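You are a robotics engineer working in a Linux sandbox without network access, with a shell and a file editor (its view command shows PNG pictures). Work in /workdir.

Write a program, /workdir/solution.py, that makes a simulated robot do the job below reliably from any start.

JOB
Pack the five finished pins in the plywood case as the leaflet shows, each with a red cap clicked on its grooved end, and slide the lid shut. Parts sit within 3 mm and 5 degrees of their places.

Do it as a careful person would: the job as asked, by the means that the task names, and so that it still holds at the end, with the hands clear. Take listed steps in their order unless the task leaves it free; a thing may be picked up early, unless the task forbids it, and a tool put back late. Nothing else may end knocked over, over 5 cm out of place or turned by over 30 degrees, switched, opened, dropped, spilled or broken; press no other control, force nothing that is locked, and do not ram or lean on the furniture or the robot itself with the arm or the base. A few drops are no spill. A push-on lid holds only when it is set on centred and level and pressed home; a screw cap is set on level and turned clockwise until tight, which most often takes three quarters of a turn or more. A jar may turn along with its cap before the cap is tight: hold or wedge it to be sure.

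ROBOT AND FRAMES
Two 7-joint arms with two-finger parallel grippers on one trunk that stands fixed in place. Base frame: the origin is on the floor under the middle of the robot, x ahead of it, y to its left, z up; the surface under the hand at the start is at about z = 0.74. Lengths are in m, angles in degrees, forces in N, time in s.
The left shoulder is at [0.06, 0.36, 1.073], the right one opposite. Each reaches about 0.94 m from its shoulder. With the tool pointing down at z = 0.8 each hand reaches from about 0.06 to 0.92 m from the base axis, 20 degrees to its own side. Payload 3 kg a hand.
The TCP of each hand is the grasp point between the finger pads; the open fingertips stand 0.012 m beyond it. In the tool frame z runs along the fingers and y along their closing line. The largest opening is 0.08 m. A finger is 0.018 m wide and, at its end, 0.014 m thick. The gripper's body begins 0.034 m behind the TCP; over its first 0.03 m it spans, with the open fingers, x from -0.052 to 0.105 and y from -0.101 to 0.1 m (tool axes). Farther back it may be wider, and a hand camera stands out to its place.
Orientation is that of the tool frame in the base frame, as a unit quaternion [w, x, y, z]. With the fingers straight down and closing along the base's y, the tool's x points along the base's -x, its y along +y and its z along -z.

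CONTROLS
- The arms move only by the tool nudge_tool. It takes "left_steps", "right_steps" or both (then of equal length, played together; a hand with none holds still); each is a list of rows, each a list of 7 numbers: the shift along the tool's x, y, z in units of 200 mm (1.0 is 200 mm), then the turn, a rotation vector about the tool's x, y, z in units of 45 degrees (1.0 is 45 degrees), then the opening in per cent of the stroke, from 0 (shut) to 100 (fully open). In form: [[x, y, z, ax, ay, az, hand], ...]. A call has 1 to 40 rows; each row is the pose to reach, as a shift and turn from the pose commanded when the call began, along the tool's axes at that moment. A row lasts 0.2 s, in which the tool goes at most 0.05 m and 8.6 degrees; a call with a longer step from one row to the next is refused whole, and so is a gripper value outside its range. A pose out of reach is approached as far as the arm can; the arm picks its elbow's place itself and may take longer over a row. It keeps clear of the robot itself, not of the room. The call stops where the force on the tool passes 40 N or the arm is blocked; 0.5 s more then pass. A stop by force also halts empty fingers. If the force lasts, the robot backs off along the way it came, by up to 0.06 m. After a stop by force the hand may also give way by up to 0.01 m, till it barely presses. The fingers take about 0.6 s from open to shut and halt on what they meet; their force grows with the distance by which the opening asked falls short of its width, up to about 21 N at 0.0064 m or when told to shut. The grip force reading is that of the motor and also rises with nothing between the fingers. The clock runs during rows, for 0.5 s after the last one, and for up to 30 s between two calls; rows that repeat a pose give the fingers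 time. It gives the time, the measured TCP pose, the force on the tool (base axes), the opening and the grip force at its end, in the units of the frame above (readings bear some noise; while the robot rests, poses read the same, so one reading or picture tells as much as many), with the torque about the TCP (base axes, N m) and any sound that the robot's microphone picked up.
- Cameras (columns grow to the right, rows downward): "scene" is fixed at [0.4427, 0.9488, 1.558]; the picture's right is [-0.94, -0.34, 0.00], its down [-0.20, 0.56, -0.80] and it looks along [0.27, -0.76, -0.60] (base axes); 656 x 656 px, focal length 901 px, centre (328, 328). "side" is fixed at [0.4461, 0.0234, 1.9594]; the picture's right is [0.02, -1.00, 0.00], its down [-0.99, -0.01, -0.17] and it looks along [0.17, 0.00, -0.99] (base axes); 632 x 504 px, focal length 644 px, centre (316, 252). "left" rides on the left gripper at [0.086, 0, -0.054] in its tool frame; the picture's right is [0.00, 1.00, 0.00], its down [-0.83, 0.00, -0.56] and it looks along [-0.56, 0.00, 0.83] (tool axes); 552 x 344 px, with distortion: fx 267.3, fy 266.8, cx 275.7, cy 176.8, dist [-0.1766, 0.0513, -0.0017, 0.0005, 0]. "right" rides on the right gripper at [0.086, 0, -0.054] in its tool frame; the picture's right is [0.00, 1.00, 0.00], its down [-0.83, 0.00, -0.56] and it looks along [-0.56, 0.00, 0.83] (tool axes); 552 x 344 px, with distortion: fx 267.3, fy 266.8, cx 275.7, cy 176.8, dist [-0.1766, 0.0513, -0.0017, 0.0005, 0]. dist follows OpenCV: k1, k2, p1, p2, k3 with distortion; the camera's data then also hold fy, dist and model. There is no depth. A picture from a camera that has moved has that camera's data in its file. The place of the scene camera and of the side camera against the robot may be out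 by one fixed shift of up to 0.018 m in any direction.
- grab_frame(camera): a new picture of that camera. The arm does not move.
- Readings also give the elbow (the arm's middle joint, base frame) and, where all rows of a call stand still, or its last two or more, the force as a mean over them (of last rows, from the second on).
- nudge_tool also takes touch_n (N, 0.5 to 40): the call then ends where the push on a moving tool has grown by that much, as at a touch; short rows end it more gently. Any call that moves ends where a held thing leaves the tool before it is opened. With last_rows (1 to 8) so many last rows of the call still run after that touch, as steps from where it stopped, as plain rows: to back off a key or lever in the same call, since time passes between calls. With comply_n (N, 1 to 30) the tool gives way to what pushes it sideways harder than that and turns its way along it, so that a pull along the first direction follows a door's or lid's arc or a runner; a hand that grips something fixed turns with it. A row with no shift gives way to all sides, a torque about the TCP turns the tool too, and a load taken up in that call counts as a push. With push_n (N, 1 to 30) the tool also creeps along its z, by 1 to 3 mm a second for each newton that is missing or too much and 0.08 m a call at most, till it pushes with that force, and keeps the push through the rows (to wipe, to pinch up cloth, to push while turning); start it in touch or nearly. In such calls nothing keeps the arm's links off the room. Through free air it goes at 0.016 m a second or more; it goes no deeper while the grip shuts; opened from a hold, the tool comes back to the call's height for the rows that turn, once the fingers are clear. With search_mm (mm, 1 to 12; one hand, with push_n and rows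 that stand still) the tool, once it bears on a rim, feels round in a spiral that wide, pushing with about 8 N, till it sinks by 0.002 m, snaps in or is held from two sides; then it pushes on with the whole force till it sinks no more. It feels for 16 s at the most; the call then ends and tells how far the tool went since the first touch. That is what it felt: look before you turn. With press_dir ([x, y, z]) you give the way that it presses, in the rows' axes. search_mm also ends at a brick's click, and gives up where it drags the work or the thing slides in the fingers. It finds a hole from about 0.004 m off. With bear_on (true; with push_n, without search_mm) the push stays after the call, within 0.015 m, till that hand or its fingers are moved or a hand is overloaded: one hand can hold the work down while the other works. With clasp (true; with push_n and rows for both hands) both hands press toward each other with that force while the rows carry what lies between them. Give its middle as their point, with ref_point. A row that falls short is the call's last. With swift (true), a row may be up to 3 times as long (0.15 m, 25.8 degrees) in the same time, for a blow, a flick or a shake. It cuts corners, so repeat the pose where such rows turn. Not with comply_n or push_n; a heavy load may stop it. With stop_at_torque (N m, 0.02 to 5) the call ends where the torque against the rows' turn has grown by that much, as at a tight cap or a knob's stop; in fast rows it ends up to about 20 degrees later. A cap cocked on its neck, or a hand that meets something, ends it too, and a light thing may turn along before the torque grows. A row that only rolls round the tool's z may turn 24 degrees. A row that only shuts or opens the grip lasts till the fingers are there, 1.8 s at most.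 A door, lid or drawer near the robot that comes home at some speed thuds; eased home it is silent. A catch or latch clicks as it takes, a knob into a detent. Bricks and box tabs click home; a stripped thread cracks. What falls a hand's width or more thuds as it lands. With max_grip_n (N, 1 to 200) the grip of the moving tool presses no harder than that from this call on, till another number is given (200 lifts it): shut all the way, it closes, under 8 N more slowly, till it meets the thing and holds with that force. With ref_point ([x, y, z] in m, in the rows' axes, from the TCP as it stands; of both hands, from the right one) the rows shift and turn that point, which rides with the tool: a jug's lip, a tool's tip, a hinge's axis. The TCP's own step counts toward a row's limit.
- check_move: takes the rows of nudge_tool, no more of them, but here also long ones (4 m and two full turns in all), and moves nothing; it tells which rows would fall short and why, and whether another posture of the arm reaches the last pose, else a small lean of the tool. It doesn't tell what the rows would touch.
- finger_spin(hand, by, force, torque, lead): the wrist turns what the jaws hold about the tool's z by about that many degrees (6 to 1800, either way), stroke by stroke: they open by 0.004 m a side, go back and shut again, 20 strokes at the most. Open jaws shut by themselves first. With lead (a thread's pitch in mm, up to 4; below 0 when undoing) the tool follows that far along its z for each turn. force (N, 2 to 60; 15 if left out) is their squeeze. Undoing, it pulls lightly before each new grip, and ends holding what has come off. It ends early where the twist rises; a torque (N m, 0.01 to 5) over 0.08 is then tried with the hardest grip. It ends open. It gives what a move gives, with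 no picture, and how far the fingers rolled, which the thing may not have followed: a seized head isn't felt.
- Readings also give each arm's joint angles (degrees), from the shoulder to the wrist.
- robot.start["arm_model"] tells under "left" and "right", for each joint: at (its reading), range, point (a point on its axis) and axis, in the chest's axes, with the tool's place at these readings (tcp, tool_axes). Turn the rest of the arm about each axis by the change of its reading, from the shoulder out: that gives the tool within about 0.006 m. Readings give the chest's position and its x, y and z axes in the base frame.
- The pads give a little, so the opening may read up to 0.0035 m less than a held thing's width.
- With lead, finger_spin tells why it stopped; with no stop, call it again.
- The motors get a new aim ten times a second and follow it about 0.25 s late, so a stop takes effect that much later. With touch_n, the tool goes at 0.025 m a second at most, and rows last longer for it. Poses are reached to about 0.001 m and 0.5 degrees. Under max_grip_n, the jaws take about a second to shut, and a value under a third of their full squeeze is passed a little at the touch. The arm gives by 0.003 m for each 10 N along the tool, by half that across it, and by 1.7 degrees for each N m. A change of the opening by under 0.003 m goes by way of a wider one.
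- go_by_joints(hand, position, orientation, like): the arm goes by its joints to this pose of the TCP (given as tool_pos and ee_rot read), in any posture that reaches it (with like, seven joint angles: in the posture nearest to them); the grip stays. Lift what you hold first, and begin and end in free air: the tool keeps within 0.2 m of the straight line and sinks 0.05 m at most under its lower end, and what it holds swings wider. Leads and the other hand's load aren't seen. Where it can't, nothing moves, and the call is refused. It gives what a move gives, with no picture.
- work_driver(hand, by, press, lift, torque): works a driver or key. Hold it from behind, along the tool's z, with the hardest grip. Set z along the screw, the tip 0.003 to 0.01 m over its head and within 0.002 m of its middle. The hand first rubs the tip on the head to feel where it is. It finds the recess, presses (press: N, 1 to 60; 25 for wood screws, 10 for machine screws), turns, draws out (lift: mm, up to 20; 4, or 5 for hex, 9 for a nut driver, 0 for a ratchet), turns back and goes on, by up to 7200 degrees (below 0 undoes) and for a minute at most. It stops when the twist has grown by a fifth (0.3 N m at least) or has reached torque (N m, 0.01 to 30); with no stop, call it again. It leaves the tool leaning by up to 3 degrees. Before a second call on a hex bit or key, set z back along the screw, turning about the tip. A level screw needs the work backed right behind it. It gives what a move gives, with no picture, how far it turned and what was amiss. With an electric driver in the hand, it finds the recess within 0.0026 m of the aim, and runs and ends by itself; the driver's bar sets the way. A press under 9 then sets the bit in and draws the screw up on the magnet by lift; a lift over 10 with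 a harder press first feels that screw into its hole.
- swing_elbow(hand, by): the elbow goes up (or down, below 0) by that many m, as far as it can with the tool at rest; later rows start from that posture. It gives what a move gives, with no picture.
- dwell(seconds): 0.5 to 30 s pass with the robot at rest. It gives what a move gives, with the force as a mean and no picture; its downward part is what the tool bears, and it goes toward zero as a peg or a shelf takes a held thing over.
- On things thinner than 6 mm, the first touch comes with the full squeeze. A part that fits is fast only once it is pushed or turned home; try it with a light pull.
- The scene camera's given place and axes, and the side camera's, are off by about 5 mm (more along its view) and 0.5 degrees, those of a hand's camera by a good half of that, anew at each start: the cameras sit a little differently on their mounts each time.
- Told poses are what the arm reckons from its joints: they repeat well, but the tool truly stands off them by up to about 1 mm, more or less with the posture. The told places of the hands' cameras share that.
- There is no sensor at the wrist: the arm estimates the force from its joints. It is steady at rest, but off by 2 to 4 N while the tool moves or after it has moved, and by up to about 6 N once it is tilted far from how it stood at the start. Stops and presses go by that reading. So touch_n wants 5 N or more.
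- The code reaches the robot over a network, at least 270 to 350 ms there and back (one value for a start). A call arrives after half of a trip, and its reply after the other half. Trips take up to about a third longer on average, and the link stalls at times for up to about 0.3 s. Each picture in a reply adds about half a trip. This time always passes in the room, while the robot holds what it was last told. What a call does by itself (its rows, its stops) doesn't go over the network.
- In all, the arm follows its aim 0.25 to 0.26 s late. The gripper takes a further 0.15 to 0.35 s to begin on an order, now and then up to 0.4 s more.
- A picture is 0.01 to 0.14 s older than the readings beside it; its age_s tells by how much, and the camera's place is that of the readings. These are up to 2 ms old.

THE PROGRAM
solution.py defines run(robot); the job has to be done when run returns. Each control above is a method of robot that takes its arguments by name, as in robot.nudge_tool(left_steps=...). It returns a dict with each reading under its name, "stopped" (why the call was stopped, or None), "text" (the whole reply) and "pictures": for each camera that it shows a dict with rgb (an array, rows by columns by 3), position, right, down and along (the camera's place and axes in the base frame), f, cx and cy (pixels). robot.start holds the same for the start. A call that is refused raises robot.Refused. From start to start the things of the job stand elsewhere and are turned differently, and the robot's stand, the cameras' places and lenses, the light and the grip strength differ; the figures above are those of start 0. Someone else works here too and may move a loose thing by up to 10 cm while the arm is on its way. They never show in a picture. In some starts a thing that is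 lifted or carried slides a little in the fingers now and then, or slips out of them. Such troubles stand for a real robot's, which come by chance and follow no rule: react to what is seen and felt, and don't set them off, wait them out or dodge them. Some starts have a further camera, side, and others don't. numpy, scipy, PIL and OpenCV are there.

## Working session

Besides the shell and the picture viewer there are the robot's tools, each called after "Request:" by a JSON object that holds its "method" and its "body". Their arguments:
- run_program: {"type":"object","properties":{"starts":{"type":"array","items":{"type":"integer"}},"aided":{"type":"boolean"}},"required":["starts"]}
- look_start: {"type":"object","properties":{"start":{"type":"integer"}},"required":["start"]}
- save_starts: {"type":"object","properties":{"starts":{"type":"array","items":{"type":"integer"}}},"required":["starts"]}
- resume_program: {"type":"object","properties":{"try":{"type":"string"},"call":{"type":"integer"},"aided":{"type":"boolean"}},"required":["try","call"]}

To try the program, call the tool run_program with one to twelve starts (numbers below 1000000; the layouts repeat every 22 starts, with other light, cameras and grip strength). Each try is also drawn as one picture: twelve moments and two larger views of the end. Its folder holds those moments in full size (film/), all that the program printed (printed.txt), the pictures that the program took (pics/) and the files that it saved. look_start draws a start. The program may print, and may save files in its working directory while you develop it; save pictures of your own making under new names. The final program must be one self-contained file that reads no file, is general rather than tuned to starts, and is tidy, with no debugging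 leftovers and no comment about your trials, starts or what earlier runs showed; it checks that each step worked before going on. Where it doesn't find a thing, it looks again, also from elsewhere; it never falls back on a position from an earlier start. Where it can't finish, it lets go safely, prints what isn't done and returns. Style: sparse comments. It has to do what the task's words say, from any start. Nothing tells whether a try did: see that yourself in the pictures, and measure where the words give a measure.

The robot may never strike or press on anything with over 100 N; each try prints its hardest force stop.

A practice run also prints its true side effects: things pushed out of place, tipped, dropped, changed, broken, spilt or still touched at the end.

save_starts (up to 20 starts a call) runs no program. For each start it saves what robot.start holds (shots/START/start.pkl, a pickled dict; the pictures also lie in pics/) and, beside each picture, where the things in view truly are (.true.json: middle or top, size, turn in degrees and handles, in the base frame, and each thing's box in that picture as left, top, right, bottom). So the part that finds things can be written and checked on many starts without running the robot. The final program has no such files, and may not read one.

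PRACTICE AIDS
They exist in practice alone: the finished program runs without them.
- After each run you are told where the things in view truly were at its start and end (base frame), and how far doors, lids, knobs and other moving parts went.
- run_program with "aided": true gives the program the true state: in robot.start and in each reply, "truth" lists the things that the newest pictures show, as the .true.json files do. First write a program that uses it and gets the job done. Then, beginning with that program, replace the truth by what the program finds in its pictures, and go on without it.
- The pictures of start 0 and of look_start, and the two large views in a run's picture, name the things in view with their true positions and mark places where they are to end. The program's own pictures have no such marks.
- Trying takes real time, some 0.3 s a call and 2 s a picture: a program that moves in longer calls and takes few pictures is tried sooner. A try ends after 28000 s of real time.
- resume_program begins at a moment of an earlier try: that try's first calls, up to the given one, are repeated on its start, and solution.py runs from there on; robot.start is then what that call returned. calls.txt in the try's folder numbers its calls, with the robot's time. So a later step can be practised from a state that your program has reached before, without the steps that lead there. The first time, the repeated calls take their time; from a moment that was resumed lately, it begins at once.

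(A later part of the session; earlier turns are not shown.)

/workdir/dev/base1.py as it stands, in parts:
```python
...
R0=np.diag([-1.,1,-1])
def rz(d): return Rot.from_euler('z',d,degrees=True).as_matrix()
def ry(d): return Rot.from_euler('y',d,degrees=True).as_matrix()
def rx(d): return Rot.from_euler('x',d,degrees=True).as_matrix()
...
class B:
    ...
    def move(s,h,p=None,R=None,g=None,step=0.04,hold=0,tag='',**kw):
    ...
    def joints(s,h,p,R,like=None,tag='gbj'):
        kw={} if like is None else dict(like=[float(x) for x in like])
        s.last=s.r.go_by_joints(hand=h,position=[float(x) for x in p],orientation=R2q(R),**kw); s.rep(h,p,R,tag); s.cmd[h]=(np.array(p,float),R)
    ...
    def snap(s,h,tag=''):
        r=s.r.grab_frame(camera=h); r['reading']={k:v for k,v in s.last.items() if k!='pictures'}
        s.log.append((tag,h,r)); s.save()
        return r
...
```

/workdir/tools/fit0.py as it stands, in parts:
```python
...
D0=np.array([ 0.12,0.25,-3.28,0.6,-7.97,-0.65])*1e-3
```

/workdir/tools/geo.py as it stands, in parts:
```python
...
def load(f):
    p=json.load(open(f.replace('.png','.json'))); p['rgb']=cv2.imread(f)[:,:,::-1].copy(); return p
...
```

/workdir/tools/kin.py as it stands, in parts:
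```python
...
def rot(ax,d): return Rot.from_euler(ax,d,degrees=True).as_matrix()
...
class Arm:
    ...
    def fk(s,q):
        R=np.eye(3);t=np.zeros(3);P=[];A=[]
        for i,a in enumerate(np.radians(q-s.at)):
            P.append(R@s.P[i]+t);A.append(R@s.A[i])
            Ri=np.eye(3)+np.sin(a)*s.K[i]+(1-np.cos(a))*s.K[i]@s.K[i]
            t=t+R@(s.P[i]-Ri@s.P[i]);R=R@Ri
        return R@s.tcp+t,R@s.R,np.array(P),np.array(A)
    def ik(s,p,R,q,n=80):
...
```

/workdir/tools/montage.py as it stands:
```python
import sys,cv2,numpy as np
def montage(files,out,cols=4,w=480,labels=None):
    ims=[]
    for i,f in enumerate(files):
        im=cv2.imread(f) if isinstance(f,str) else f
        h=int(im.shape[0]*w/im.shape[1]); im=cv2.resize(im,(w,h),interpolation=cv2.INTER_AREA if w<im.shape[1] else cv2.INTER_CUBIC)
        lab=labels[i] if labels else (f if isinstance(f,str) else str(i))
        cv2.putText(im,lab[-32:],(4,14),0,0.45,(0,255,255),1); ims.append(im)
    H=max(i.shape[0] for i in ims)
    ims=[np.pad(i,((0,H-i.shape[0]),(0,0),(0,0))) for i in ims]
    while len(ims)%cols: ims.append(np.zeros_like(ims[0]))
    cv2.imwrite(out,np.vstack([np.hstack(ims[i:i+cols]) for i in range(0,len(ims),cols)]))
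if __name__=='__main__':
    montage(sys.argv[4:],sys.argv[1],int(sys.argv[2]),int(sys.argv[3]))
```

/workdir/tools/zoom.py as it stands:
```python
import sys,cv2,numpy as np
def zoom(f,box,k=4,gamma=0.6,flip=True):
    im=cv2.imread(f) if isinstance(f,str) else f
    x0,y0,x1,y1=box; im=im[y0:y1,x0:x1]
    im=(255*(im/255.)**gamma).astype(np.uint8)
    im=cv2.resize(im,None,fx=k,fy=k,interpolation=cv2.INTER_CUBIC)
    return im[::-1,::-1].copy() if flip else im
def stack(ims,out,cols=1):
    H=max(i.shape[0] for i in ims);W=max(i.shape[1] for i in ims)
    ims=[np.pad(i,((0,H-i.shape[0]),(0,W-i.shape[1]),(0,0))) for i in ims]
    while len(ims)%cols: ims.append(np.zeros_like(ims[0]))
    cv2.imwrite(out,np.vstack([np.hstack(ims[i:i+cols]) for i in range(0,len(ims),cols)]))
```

View /workdir/view/a.png

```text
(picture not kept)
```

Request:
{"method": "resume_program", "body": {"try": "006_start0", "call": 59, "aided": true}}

```text
start 0: the program ran to its end; ended at 155 s after 48 calls; force stops 0; side effects: none; picture: runs/007_start0/film.png
truly, at the start (base frame, m): plywood case middle [0.792, -0.037, 0.769], turned -96.0 degrees; beech comb middle [0.912, -0.25, 0.75], turned -95.0 degrees; black comb middle [0.847, 0.217, 0.748], turned -91.0 degrees; beech comb middle [0.847, -0.279, 0.75], turned -111.0 degrees; black comb middle [0.881, 0.178, 0.748], turned -89.0 degrees; finished steel pin middle [0.72, 0.37, 0.823], turned -78.0 degrees; finished steel pin middle [0.73, 0.326, 0.823], turned -78.0 degrees; finished steel pin middle [0.739, 0.282, 0.823], turned -78.0 degrees; finished steel pin middle [0.749, 0.238, 0.823], turned -78.0 degrees; finished steel pin middle [0.758, 0.194, 0.823], turned -78.0 degrees; sliding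 plywood lid middle [0.666, -0.317, 0.752], turned -100.0 degrees; red end cap middle [0.57, 0.32, 0.749], turned -119.0 degrees; red end cap middle [0.557, 0.226, 0.749], turned -90.0 degrees; red end cap middle [0.591, 0.239, 0.749], turned -77.0 degrees; red end cap middle [0.581, 0.14, 0.749], turned -96.0 degrees; red end cap middle [0.631, 0.091, 0.749], turned -105.0 degrees
truly, at the end (base frame, m): plywood case middle [0.685, -0.009, 0.769], turned -96.0 degrees; beech comb middle [0.909, -0.249, 0.75], turned -95.0 degrees; black comb middle [0.847, 0.217, 0.748], turned -91.0 degrees; beech comb middle [0.723, -0.013, 0.756], turned -96.0 degrees; black comb middle [0.881, 0.178, 0.748], turned -89.0 degrees; finished steel pin middle [0.72, 0.37, 0.823], turned -79.0 degrees; finished steel pin middle [0.73, 0.326, 0.823], turned -78.0 degrees; finished steel pin middle [0.739, 0.282, 0.823], turned -78.0 degrees; finished steel pin middle [0.749, 0.238, 0.823], turned -78.0 degrees; finished steel pin middle [0.758, 0.194, 0.823], turned -78.0 degrees; sliding plywood lid middle [0.666, -0.317, 0.752], turned -100.0 degrees; red end cap middle [0.72, 0.37, 0.892], turned -124.0 degrees; red end cap middle [0.557, 0.226, 0.749], turned -90.0 degrees; red end cap middle [0.591, 0.239, 0.749], turned -77.0 degrees; red end cap middle [0.581, 0.14, 0.749], turned -96.0 degrees; red end cap middle [0.598, 0.093, 0.749], turned -106.0 degrees
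red end ', [0.581, 0.14, 0.749], -96.0, 0), ('red end ', [0.598, 0.093, 0.749], -106.0, 0)]
 l t 118.0 e [ 0.5 -0.1  0.4] [ 0.   -0.11  0.  ] F [0.5, -0.8, -0.2] w 0.04 0.0 [-30  28  31 132 -33  27  28]
 l t 119.5 e [0.7 0.2 0.5] [0. 0. 0.] F [1.1, -0.5, 0.9] w 0.04 0.1 [-26  34  25 130 -38  23  31]
close l t 121.5 e [0.6 0.3 0.7] [ 0.   -0.11  0.  ] F [1.8, -1.1, 0.0] w 0.0165 21.8 [-26  34  25 130 -38  23  31]
 l t 123.3 e [ 0.2 -0.1  0.9] [ 0.   -0.11  0.  ] F [1.3, -1.4, -2.8] w 0.0165 20.8 [-41   5  45 134  -6  43   8]
 l t 125.7 e [0.6 0.8 0.3] [0.11 0.   0.  ] F [0.5, 0.6, -0.5] w 0.0165 21.0 [-33  33  37 100 -24  55  13]
   truth [('finished', [0.72, 0.37, 0.823], -78.0, 0), ('finished', [0.73, 0.326, 0.823], -78.0, 0), ('finished', [0.739, 0.282, 0.823], -78.0, 0), ('finished', [0.749, 0.238, 0.823], -78.0, 0), ('finished', [0.758, 0.194, 0.823], -78.0, 0)]
   truth [('red end ', [0.72, 0.37, 0.93], -120.0, 0), ('red end ', [0.557, 0.226, 0.749], -90.0, 0), ('red end ', [0.591, 0.239, 0.749], -77.0, 0), ('red end ', [0.581, 0.14, 0.749], -96.0, 0), ('red end ', [0.598, 0.093, 0.749], -106.0, 0)]
 l t 128.8 e [ 0.3 -0.2  0.8] [ 0.   -0.11 -0.11] F [0.0, -0.5, -0.7] w 0.0165 21.3 [-32  34  36 100 -24  53  14]
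down l t 131.2 e [ 1.1 -0.8  4.7] [ 0.11 -0.23  0.  ] F [0.5, 0.3, 7.6] w 0.0165 21.2 [-32  37  36 100 -27  52  15] heard: snap
   truth [('red end ', [0.721, 0.369, 0.892], -120.0, 0), ('red end ', [0.557, 0.226, 0.749], -90.0, 0), ('red end ', [0.591, 0.239, 0.749], -77.0, 0), ('red end ', [0.581, 0.14, 0.749], -96.0, 0), ('red end ', [0.598, 0.093, 0.749], -106.0, 0)]
push l t 149.4 e [-0.2 -2.2 -1.1] [ 0.23 -0.11 -1.03] F [2.1, -0.6, 6.8] w 0.0165 21.1 [-30  36  34 101 -26  51  14] the left tool went since the first touch: [-0.0004, -0.0024, -0.0011]
   truth [('red end ', [0.72, 0.367, 0.892], -124.0, 1), ('red end ', [0.557, 0.226, 0.749], -90.0, 0), ('red end ', [0.591, 0.239, 0.749], -77.0, 0), ('red end ', [0.581, 0.14, 0.749], -96.0, 0), ('red end ', [0.598, 0.093, 0.749], -106.0, 0)]
 l t 152.3 e [ 0.1 -0.1  0. ] [0. 0. 0.] F [0.4, -0.5, -0.7] w 0.0395 0.1 [-30  36  34 101 -26  51  14]
 l t 153.6 e [-0.4  0.1 -4.6] [0.   0.34 1.03] F [0.9, -0.3, -0.9] w 0.0395 0.1 [-32  31  36  99 -22  56  12]
   truth [('red end ', [0.72, 0.37, 0.892], -124.0, 0), ('red end ', [0.557, 0.226, 0.749], -90.0, 0), ('red end ', [0.591, 0.239, 0.749], -77.0, 0), ('red end ', [0.581, 0.14, 0.749], -96.0, 0), ('red end ', [0.598, 0.093, 0.749], -106.0, 0)]
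```

```bash
cd /workdir
tail -3 runs/007_start0/calls.txt; grep -c . runs/006_start0/calls.txt; ls runs/007_start0/pics/*.png | tail -22 | xargs -n1 basename | tr '\n' ' '
python3 - <<'E'
import pickle,sys
sys.path.insert(0,'tools')
from montage import montage
log=pickle.load(open('runs/007_start0/log.pkl','rb'))
print([l[0] for l in log]); print([k for k in log[-3][2]['reading'] if not k.startswith(('left','right'))], log[-3][2]['reading']['stopped'])
montage([l[2]['pictures']['left']['rgb'][:,:,::-1].copy() for l in log[4:]],'view/a.png',4,480,[l[0] for l in log[4:]])
E
```

```text
105 153.6 s nudge_tool
106 153.9 s grab_frame
107 154.5 s grab_frame
98
082_left.png 086_left.png 090_left.png 092_left.png 095_left.png 097_left.png 101_left.png 102_left.png 104_left.png 105_left.png 109_left.png 112_left.png 114_left.png 116_left.png 117_left.png 119_left.png 121_left.png 122_left.png 125_left.png 126_left.png 129_left.png 130_left.png ['cal', 'cal', 'cal', 'cal', 'pins', 'pins', 'pins', 'pin', 'cap', 'cap', 'cap', 'held', 'held', 'held', 'on', 'on', 'done']
['stopped', 'text', 'time_s', 'chest position', 'chest axes', 'heard', 'truth'] None
```

View /workdir/view/a.png

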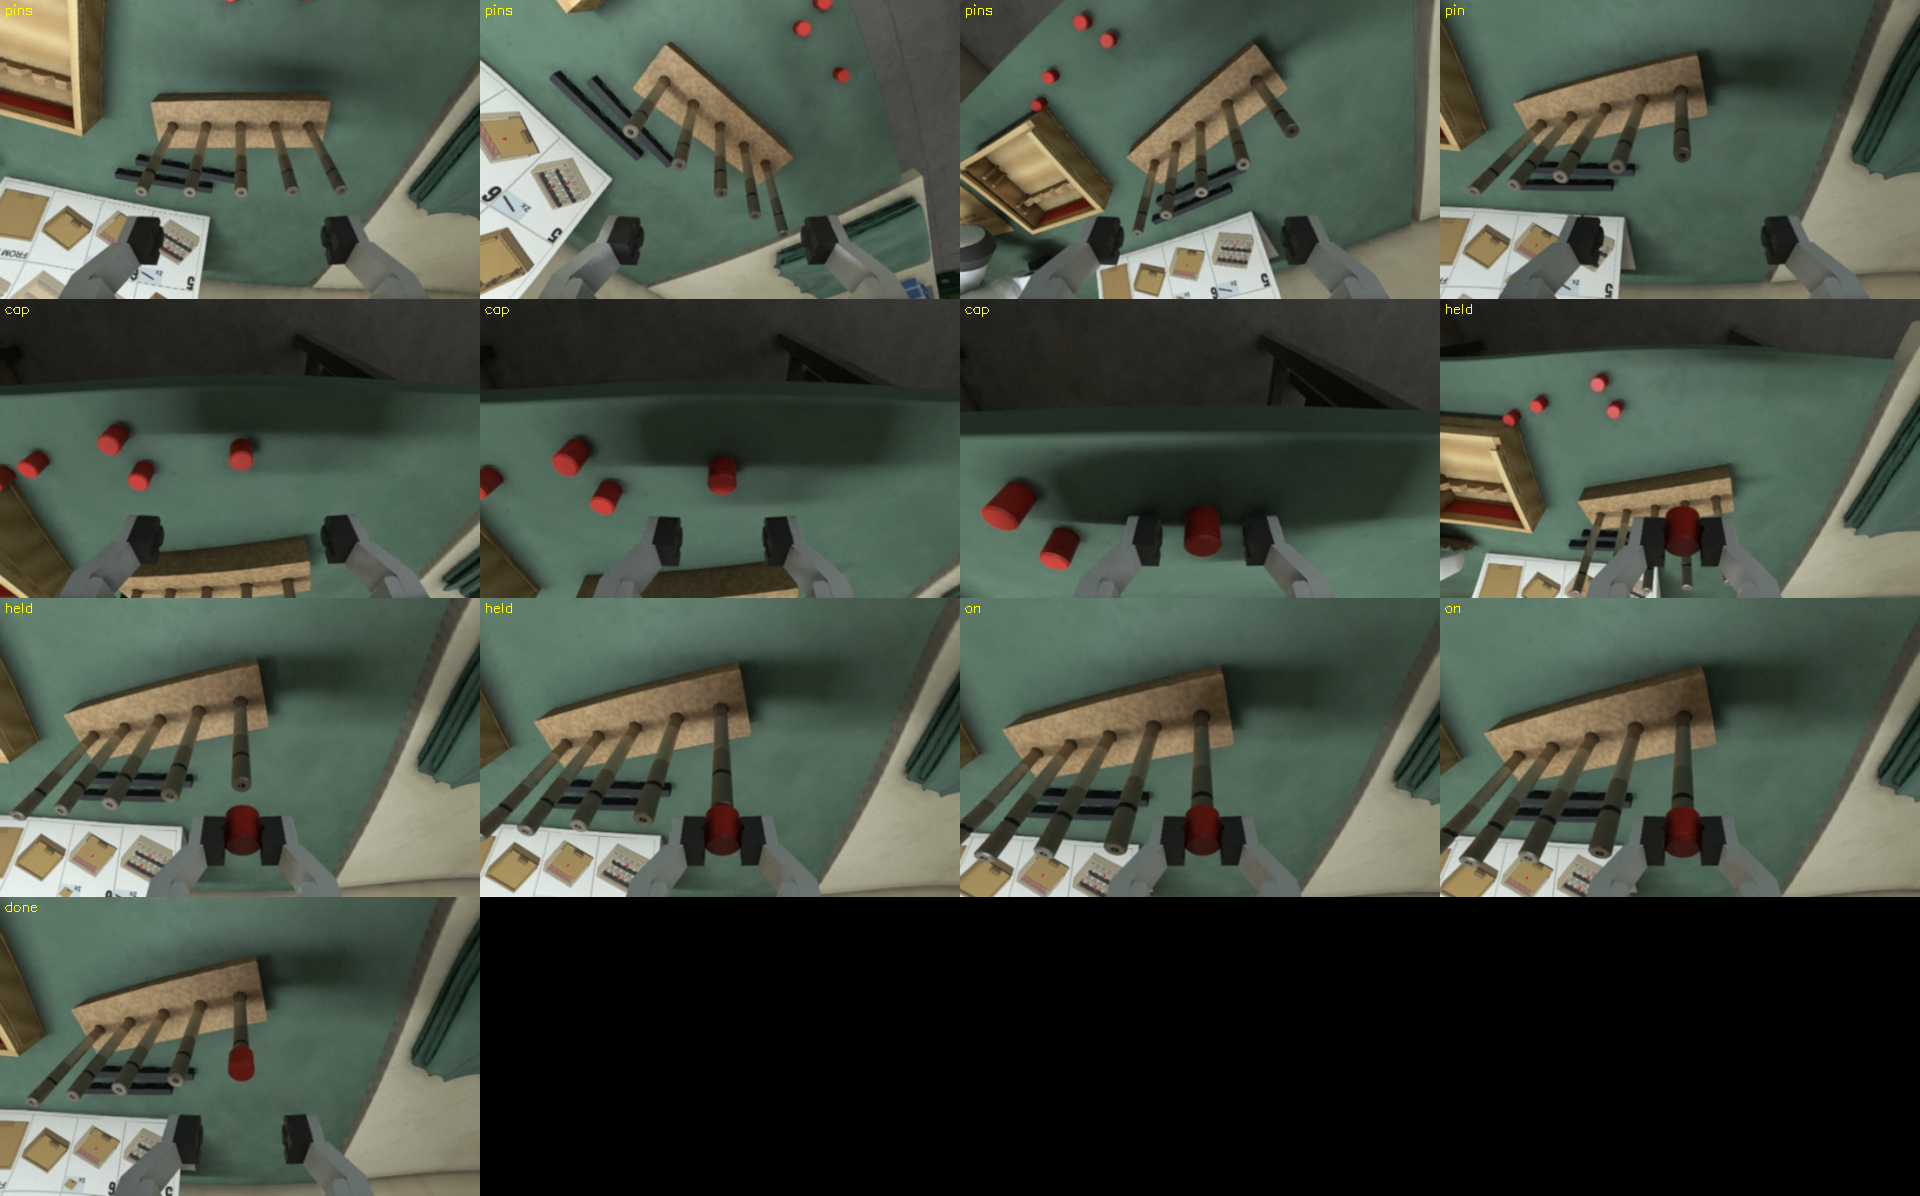

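```bash
cd /workdir; python3 - <<'E'
import sys; sys.path.insert(0,'tools')
from kin import *
st=pickle.load(open('shots/0/start.pkl','rb'))
L=Arm(st,'left'); rng=np.random.default_rng(0)
np.set_printoptions(precision=3,suppress=True,linewidth=200)
def best(p,R,seeds):
    sols=[]
    for s in seeds:
        q=L.ik(np.array(p),R,s)
        if q is not None:
            t,_,P,A=L.fk(q); sols.append((np.min(np.minimum(q-L.rng[:,0],L.rng[:,1]-q)),q,P[3],P[4]))
    return max(sols,key=lambda x:x[0]) if sols else None
for az in (-25,-40,-55,-70):
  R=rot('z',az)@np.array([[0,0,1.],[0,-1,0],[1,0,0]]).T
  for p in ([0.70,0.39,0.83],[0.77,0.12,0.83],[0.70,0.13,0.83]):
    x=best(p,R,[[a,b,c,100,130,50,-30] for a,b,c in ((-20,50,25),(-35,55,40),(-50,70,53),(-10,50,30),(-25,65,50))])
    print(az,p,None if x is None else (np.round(x[1]),x[2],x[3],round(x[0])))
for u,roll in ((0.064,22),(0,0),(-0.064,-22)):
    R=rot('x',roll)@rot('z',180)@R0
    x=best([0.70,-0.03+u,0.772],R,[[a,60,c,70,-20,50,-150] for a,c in ((20,10),(10,20),(0,30))])
    print(u,R[:,2],None if x is None else (np.round(x[1]),x[2],x[3],round(x[0])))
E
cat dev/base1.py > solution.py; cat >> solution.py <<'E'
def run(robot):
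    b=B(robot); h='left'
    c=np.array([0.6852,-0.0095,0.74]); Rc=rz(-5.7)
    pins=[[0.72,0.37],[0.73,0.326],[0.739,0.282],[0.749,0.238],[0.758,0.194]]
    caps=[[0.57,0.32],[0.557,0.226],[0.591,0.239],[0.581,0.14],[0.598,0.093]]
    SIDE=np.array([[0,0,1.],[0,-1,0],[1,0,0]]).T
    def truth(n):
        r=robot.grab_frame(camera=h); print('   T',[(x['centre'],x['yaw'],x['tilt']) for x in r['truth'] if n in x['name'] and x['centre'][1]<0.1])
    b.move(h,[0.57,0.32,0.95],R0,g=50)
    for i,(u,roll) in enumerate(((0.064,22),(-0.064,-22),(0.032,0))):
        k=np.array(caps[i]+[0.749]); pin=np.array(pins[i]+[0.898])
        b.move(h,k+0.1*Z,R0,g=50); b.move(h,k+0.008*Z,step=0.02); b.move(h,g=0,tag='close')
        b.move(h,k+0.2*Z); b.move(h,pin+0.03*Z); b.move(h,pin+0.021*Z)
        b.move(h,pin-0.002*Z,step=0.005,touch_n=12,tag='down')
        b.move(h,g=50); b.move(h,pin+0.06*Z)
        R=rz(-40)@SIDE; a=R[:,2]; g=pin-0.068*Z
        b.move(h,pin+0.08*Z-0.1*a)
        b.joints(h,g-0.09*a+0.12*Z,R,like=[-35,55,40,105,135,50,-25])
        b.move(h,g-0.09*a); b.snap(h,'side')
        b.move(h,g-0.005*a,step=0.02); b.snap(h,'side'); b.move(h,g=0,tag='close')
        b.move(h,g-0.005*a+0.05*Z,step=0.015,tag='lift'); b.snap(h,'lift')
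        b.move(h,g-0.04*a+0.18*Z); 
        Rp=Rc@rx(roll)@rz(180)@R0
        s=c+Rc@[0.0055,u,0.0265]-0.005*Rp[:,2]
        b.joints(h,s+0.17*Z,Rp,like=[15,50,15,80,-15,50,-150]); b.snap(h,'carry'); truth('pin')
        b.move(h,s+0.05*Z); b.snap(h,'over')
        b.move(h,s+0.02*Z,step=0.01,touch_n=8); b.snap(h,'in')
        b.move(h,s,step=0.005,touch_n=8); b.snap(h,'in'); truth('')
        b.move(h,g=21); b.move(h,s-0.08*Rp[:,2],step=0.02); b.snap(h,'out'); truth('')
        b.move(h,s+0.2*Z)
        b.joints(h,[0.58,0.22,0.97],R0,like=[-25,15,35,125,-10,45,15])
E
```

```text
-25 [0.7, 0.39, 0.83] (array([-59.,  56.,  45., 119., 124.,  52.,  -9.]), array([0.262, 0.583, 1.2  ]), array([0.518, 0.49 , 0.917]), 40)
-25 [0.77, 0.12, 0.83] (array([-36.,  77.,  57.,  99., 148.,  45., -39.]), array([0.359, 0.488, 1.1  ]), array([0.606, 0.257, 0.899]), 16)
-25 [0.7, 0.13, 0.83] (array([-44.,  74.,  58., 115., 148.,  52., -43.]), array([0.337, 0.527, 1.115]), array([0.538, 0.272, 0.894]), 16)
-40 [0.7, 0.39, 0.83] (array([-40.,  47.,  23., 115., 111.,  66.,  12.]), array([0.298, 0.515, 1.233]), array([0.53 , 0.509, 0.916]), 52)
-40 [0.77, 0.12, 0.83] (array([-27.,  66.,  46.,  97., 130.,  44., -10.]), array([0.365, 0.449, 1.15 ]), array([0.621, 0.265, 0.917]), 33)
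-40 [0.7, 0.13, 0.83] (array([-37.,  64.,  50., 112., 132.,  47., -19.]), array([0.343, 0.494, 1.165]), array([0.56 , 0.285, 0.913]), 32)
-55 [0.7, 0.39, 0.83] (array([-38.,  50.,  20., 107.,  93.,  72.,  22.]), array([0.307, 0.518, 1.217]), array([0.554, 0.54 , 0.911]), 49)
-55 [0.77, 0.12, 0.83] (array([-17.,  59.,  31.,  94., 113.,  53.,  14.]), array([0.367, 0.407, 1.173]), array([0.634, 0.277, 0.915]), 40)
-55 [0.7, 0.13, 0.83] (array([-22.,  53.,  33., 110., 117.,  57.,   6.]), array([0.348, 0.429, 1.21 ]), array([0.573, 0.294, 0.917]), 46)
-70 [0.7, 0.39, 0.83] (array([-36.,  55.,  17.,  97.,  78.,  81.,  31.]), array([0.32 , 0.519, 1.19 ]), array([0.586, 0.569, 0.905]), 44)
-70 [0.77, 0.12, 0.83] (array([-15.,  62.,  27.,  87.,  93.,  60.,  29.]), array([0.373, 0.403, 1.155]), array([0.659, 0.3  , 0.907]), 37)
-70 [0.7, 0.13, 0.83] (array([-20.,  55.,  29., 103.,  97.,  62.,  20.]), array([0.355, 0.426, 1.198]), array([0.6  , 0.314, 0.913]), 44)
0.064 [ 0.     0.375 -0.927] (array([  29.,   61.,    3.,   66.,  -23.,   67., -137.]), array([0.334, 0.201, 1.152]), array([0.636, 0.012, 0.986]), 38)
0 [ 0.  0. -1.] (array([  22.,   60.,   13.,   70.,  -15.,   51., -142.]), array([0.344, 0.223, 1.159]), array([0.631, 0.024, 0.979]), 39)
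-0.064 [ 0.    -0.375 -0.927] (array([  15.,   65.,   25.,   71.,   -5.,   37., -152.]), array([0.358, 0.242, 1.137]), array([0.622, 0.022, 0.948]), 34)
```

Request:
{"method": "resume_program", "body": {"try": "006_start0", "call": 98, "aided": true}}

```text
start 0: the program crashed; ended at 164 s after 21 calls; force stops 0; side effects: packed pin is still touched; picture: runs/008_start0/film.png
truly, at the start (base frame, m): plywood case middle [0.792, -0.037, 0.769], turned -96.0 degrees; beech comb middle [0.912, -0.25, 0.75], turned -95.0 degrees; black comb middle [0.847, 0.217, 0.748], turned -91.0 degrees; beech comb middle [0.847, -0.279, 0.75], turned -111.0 degrees; black comb middle [0.881, 0.178, 0.748], turned -89.0 degrees; finished steel pin middle [0.72, 0.37, 0.823], turned -78.0 degrees; finished steel pin middle [0.73, 0.326, 0.823], turned -78.0 degrees; finished steel pin middle [0.739, 0.282, 0.823], turned -78.0 degrees; finished steel pin middle [0.749, 0.238, 0.823], turned -78.0 degrees; finished steel pin middle [0.758, 0.194, 0.823], turned -78.0 degrees; sliding plywood lid middle [0.666, -0.317, 0.752], turned -100.0 degrees; red end cap middle [0.57, 0.32, 0.749], turned -119.0 degrees; red end cap middle [0.557, 0.226, 0.749], turned -90.0 degrees; red end cap middle [0.591, 0.239, 0.749], turned -77.0 degrees; red end cap middle [0.581, 0.14, 0.749], turned -96.0 degrees; red end cap middle [0.631, 0.091, 0.749], turned -105.0 degrees
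truly, at the end (base frame, m): plywood case middle [0.685, -0.009, 0.769], turned -96.0 degrees; beech comb middle [0.647, -0.005, 0.756], turned -96.0 degrees; black comb middle [0.847, 0.217, 0.748], turned -91.0 degrees; beech comb middle [0.723, -0.013, 0.756], turned -96.0 degrees; black comb middle [0.881, 0.178, 0.748], turned -89.0 degrees; finished steel pin middle [0.693, 0.392, 1.003], turned -78.0 degrees; finished steel pin middle [0.73, 0.326, 0.823], turned -78.0 degrees; finished steel pin middle [0.739, 0.282, 0.823], turned -78.0 degrees; finished steel pin middle [0.749, 0.238, 0.823], turned -78.0 degrees; finished steel pin middle [0.758, 0.194, 0.823], turned -78.0 degrees; sliding plywood lid middle [0.666, -0.317, 0.752], turned -100.0 degrees; red end cap middle [0.693, 0.391, 1.072], turned -119.0 degrees; red end cap middle [0.557, 0.226, 0.749], turned -90.0 degrees; red end cap middle [0.591, 0.239, 0.749], turned -77.0 degrees; red end cap middle [0.581, 0.14, 0.749], turned -96.0 degrees; red end cap middle [0.598, 0.093, 0.749], turned -106.0 degrees
0.2, 0.9] w 0.0165 21.1 [-17  32  17 131 -27  20  24]
 l t 140.8 e [-0.1  0.2  0.1] [0. 0. 0.] F [1.2, 0.0, -2.0] w 0.0165 21.4 [-27   4  31 134  -3  43   7]
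 l t 142.5 e [-0.1  1.3  0.5] [0.   0.   0.11] F [-0.3, -0.8, -0.1] w 0.0165 20.8 [-24  31  26 100 -17  52   9]
 l t 143.6 e [0.  0.4 0.1] [0. 0. 0.] F [0.7, -0.2, -0.3] w 0.0165 21.2 [-24  32  26 101 -17  52  10]
down l t 145.5 e [0.6 0.3 4.9] [ 0.   -0.23  0.  ] F [1.3, -0.5, 6.7] w 0.0165 20.9 [-23  33  25 101 -18  50  10] heard: snap
 l t 147.3 e [-0.1 -0.1  0. ] [0.   0.23 0.  ] F [1.3, -0.6, -1.3] w 0.0395 0.1 [-23  33  25 101 -18  50  10]
 l t 148.6 e [-0.7  0.4 -5.2] [0.   0.23 0.  ] F [0.7, -0.9, -1.0] w 0.0395 0.0 [-24  29  26 100 -15  55   8]
 l t 150.1 e [-0.5   0.12  0.5 ] [-0.11 -0.23  0.  ] F [1.0, -0.9, -1.7] w 0.0395 0.1 [-33  14  27 117  -8  51  -2]
gbj l t 153.8 e [0.14 0.35 0.3 ] [ 0.   -0.    0.16] F [-4.7, -1.0, -2.4] w 0.0395 0.0 [-66  31  45 130 105  61  19]
 l t 155.2 e [-0.26  0.45  0.3 ] [ 0.07 -0.28 -0.02] F [-3.6, -1.1, -4.2] w 0.0395 0.2 [-60  50  37 121 100  60   8]
 l t 157.7 e [ 0.43 -0.11 -0.2 ] [ 0.   -0.    0.16] F [-6.1, -0.6, -3.7] w 0.0395 0.1 [-51  55  39 112 106  54   8]
close l t 159.9 e [ 0.33 -0.11 -0.1 ] [ 0.08 -0.03  0.08] F [-5.0, -1.0, -4.1] w 0.0115 21.3 [-51  55  39 112 106  54   8]
lift l t 161.5 e [-0.47 -0.01  0.8 ] [ 0.   -0.    0.16] F [-4.7, -0.4, -5.7] w 0.0115 20.8 [-54  48  42 116 107  53  11]
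 l t 163.8 e [ 0.24  0.09 -0.2 ] [ 0.   -0.    0.16] F [-4.2, 0.6, -4.8] w 0.0115 21.3 [-64  26  51 126 109  56  25]
Traceback (most recent call last):
  File "solution.py", line 76, in run
    b.joints(h,s+0.17*Z,Rp,like=[15,50,15,80,-15,50,-150]); b.snap(h,'carry'); truth('pin')
    ~~~~~~~~^^^^^^^^^^^^^^^^^^^^^^^^^^^^^^^^^^^^^^^^^^^^^^
  File "solution.py", line 36, in joints
    s.last=s.r.go_by_joints(hand=h,position=[float(x) for x in p],orientation=R2q(R),**kw); s.rep(h,p,R,tag); s.cmd[h]=(np.array(p,float),R)
           ~~~~~~~~~~~~~~~~^^^^^^^^^^^^^^^^^^^^^^^^^^^^^^^^^^^^^^^^^^^^^^^^^^^^^^^^^^^^^^^
Refused: it found no way there; nothing moved
```

```bash
cd /workdir; python3 - <<'E'
s=open('solution.py').read()
s=s.replace("b.joints(h,s+0.17*Z,Rp,like=[15,50,15,80,-15,50,-150]); b.snap(h,'carry'); truth('pin')","b.move(h,[0.68,0.15,1.0],rz(-25)@ry(45)@SIDE,tag='mid'); b.move(h,s+0.15*Z,Rp,tag='carry'); b.snap(h,'carry'); truth('pin')")
s=s.replace("b.joints(h,[0.58,0.22,0.97],R0,like=[-25,15,35,125,-10,45,15])","b.move(h,[0.62,0.1,0.98],rz(-90)@R0); b.move(h,[0.58,0.22,0.97],R0)")
open('solution.py','w').write(s)
E
```

```text
(no output)
```

Request:
{"method": "resume_program", "body": {"try": "006_start0", "call": 98, "aided": true}}

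```text
start 0: the program ran to its end; ended at 289 s after 112 calls; force stops 0; side effects: none; picture: runs/009_start0/film.png
truly, at the start (base frame, m): plywood case middle [0.792, -0.037, 0.769], turned -96.0 degrees; beech comb middle [0.912, -0.25, 0.75], turned -95.0 degrees; black comb middle [0.847, 0.217, 0.748], turned -91.0 degrees; beech comb middle [0.847, -0.279, 0.75], turned -111.0 degrees; black comb middle [0.881, 0.178, 0.748], turned -89.0 degrees; finished steel pin middle [0.72, 0.37, 0.823], turned -78.0 degrees; finished steel pin middle [0.73, 0.326, 0.823], turned -78.0 degrees; finished steel pin middle [0.739, 0.282, 0.823], turned -78.0 degrees; finished steel pin middle [0.749, 0.238, 0.823], turned -78.0 degrees; finished steel pin middle [0.758, 0.194, 0.823], turned -78.0 degrees; sliding plywood lid middle [0.666, -0.317, 0.752], turned -100.0 degrees; red end cap middle [0.57, 0.32, 0.749], turned -119.0 degrees; red end cap middle [0.557, 0.226, 0.749], turned -90.0 degrees; red end cap middle [0.591, 0.239, 0.749], turned -77.0 degrees; red end cap middle [0.581, 0.14, 0.749], turned -96.0 degrees; red end cap middle [0.631, 0.091, 0.749], turned -105.0 degrees
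truly, at the end (base frame, m): plywood case middle [0.685, -0.009, 0.769], turned -97.0 degrees; beech comb middle [0.648, -0.004, 0.756], turned -97.0 degrees; black comb middle [0.847, 0.217, 0.748], turned -91.0 degrees; beech comb middle [0.723, -0.014, 0.756], turned -98.0 degrees; black comb middle [0.881, 0.178, 0.748], turned -89.0 degrees; finished steel pin middle [0.694, 0.055, 0.766], turned -97.0 degrees; finished steel pin middle [0.676, -0.072, 0.766], turned -97.0 degrees; finished steel pin middle [0.69, 0.023, 0.772], turned -109.0 degrees; finished steel pin middle [0.749, 0.238, 0.823], turned -78.0 degrees; finished steel pin middle [0.758, 0.194, 0.823], turned -78.0 degrees; sliding plywood lid middle [0.666, -0.317, 0.752], turned -100.0 degrees; red end cap middle [0.762, 0.046, 0.766], turned -97.0 degrees; red end cap middle [0.663, 0.295, 0.749], turned -96.0 degrees; red end cap middle [0.576, 0.248, 0.748], turned -68.0 degrees; red end cap middle [0.581, 0.14, 0.749], turned -96.0 degrees; red end cap middle [0.598, 0.093, 0.749], turned -106.0 degrees
4 0.0 [-43  57  41 110 115  51   2]
close l t 263.0 e [-0.17  0.09  0.1 ] [ 0.    0.   -0.05] F [-2.9, -0.1, -3.6] w 0.0115 20.7 [-43  57  41 110 115  51   2]
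lift l t 264.9 e [ 0.23 -0.31 -0.2 ] [-0.02  0.18 -0.13] F [-3.4, -0.3, -5.0] w 0.0115 20.9 [-45  50  44 113 117  50   5]
 l t 267.1 e [-0.26  0.19  0.  ] [ 0.    0.   -0.05] F [-2.9, -0.2, -4.7] w 0.0115 20.7 [-57  29  54 124 119  49  17]
mid l t 269.6 e [ 0.2 -0.2  0.5] [-0.09 -0.13  0.11] F [-1.4, -0.2, -4.5] w 0.0115 20.8 [ -4  24  29  99 153 -15  17]
carry l t 271.2 e [-11.05  91.7   55.  ] [ -8.8  -31.6  -12.77] F [-0.9, -0.2, -3.6] w 0.0115 21.2 [ 12  36  15  80 163 -33  15]
   T [([0.692, 0.047, 0.77], -102.0, 86), ([0.676, -0.072, 0.766], -97.0, 90)]
 l t 274.2 e [-0.25  0.8  -0.4 ] [ 0.25 -0.19 -0.16] F [-0.8, -0.7, -4.3] w 0.0115 21.1 [ 24  58  16  67 142 -28  39]
 l t 276.8 e [-0.45  1.4   0.6 ] [ 0.27  0.07 -0.05] F [-0.2, -0.7, -0.5] w 0.0115 20.9 [ 24  60  15  66 140 -26  41]
 l t 278.8 e [-0.65  0.7  19.3 ] [ 0.53  0.13 -0.11] F [-0.8, -1.9, -2.4] w 0.0115 21.2 [ 24  61  15  66 140 -26  41] stopped in row 3 (left hand): the force on the tool changed by as much as was asked; the commanded pose now lies on the row's line, as far along as the tool got
   T [([0.685, -0.009, 0.769], -97.0, 0), ([0.648, -0.004, 0.756], -97.0, 0), ([0.723, -0.014, 0.756], -98.0, 0), ([0.692, 0.048, 0.77], -102.0, 86), ([0.676, -0.072, 0.766], -97.0, 90), ([0.689, 0.024, 0.785], -88.0, 74), ([0.666, -0.317, 0.752], -100.0, 0), ([0.758, 0.027, 0.774], -106.0, 86), ([0.598, 0.093, 0.749], -106.0, 0)]
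 l t 281.3 e [ 0.7 -0.1  0.2] [-0.53 -0.28 -0.01] F [-0.7, -1.6, -3.7] w 0.0165 0.1 [ 24  60  14  67 140 -25  42]
 l t 283.0 e [ 0.65  0.1  -0.8 ] [-0.45 -0.29  0.12] F [0.3, -0.2, -3.3] w 0.0165 0.1 [ 21  55  19  68 140 -30  39]
   T [([0.685, -0.009, 0.769], -97.0, 0), ([0.648, -0.004, 0.756], -97.0, 0), ([0.723, -0.014, 0.756], -98.0, 0), ([0.694, 0.055, 0.766], -97.0, 90), ([0.676, -0.072, 0.766], -97.0, 90), ([0.69, 0.023, 0.772], -109.0, 90), ([0.666, -0.317, 0.752], -100.0, 0), ([0.762, 0.046, 0.766], -97.0, 90), ([0.598, 0.093, 0.749], -106.0, 0)]
 l t 285.6 e [ -1.55   1.8  -60.6 ] [-0.87 -0.81  0.05] F [-1.8, -1.4, -2.8] w 0.0165 0.2 [ 27  49   7  66 163 -33  23]
 l t 286.6 e [ 68.9 -73.  -67.9] [  20.62  -32.34 -101.76] F [-0.2, 0.5, -3.8] w 0.0165 0.0 [ 29  48   4  68 163 -32  27]
 l t 288.7 e [  84.6 -150.4  -43.4] [-36.63   8.16 123.76] F [-0.8, -0.9, -2.2] w 0.0165 0.0 [  7  43  26  78 164 -33 -19]
```

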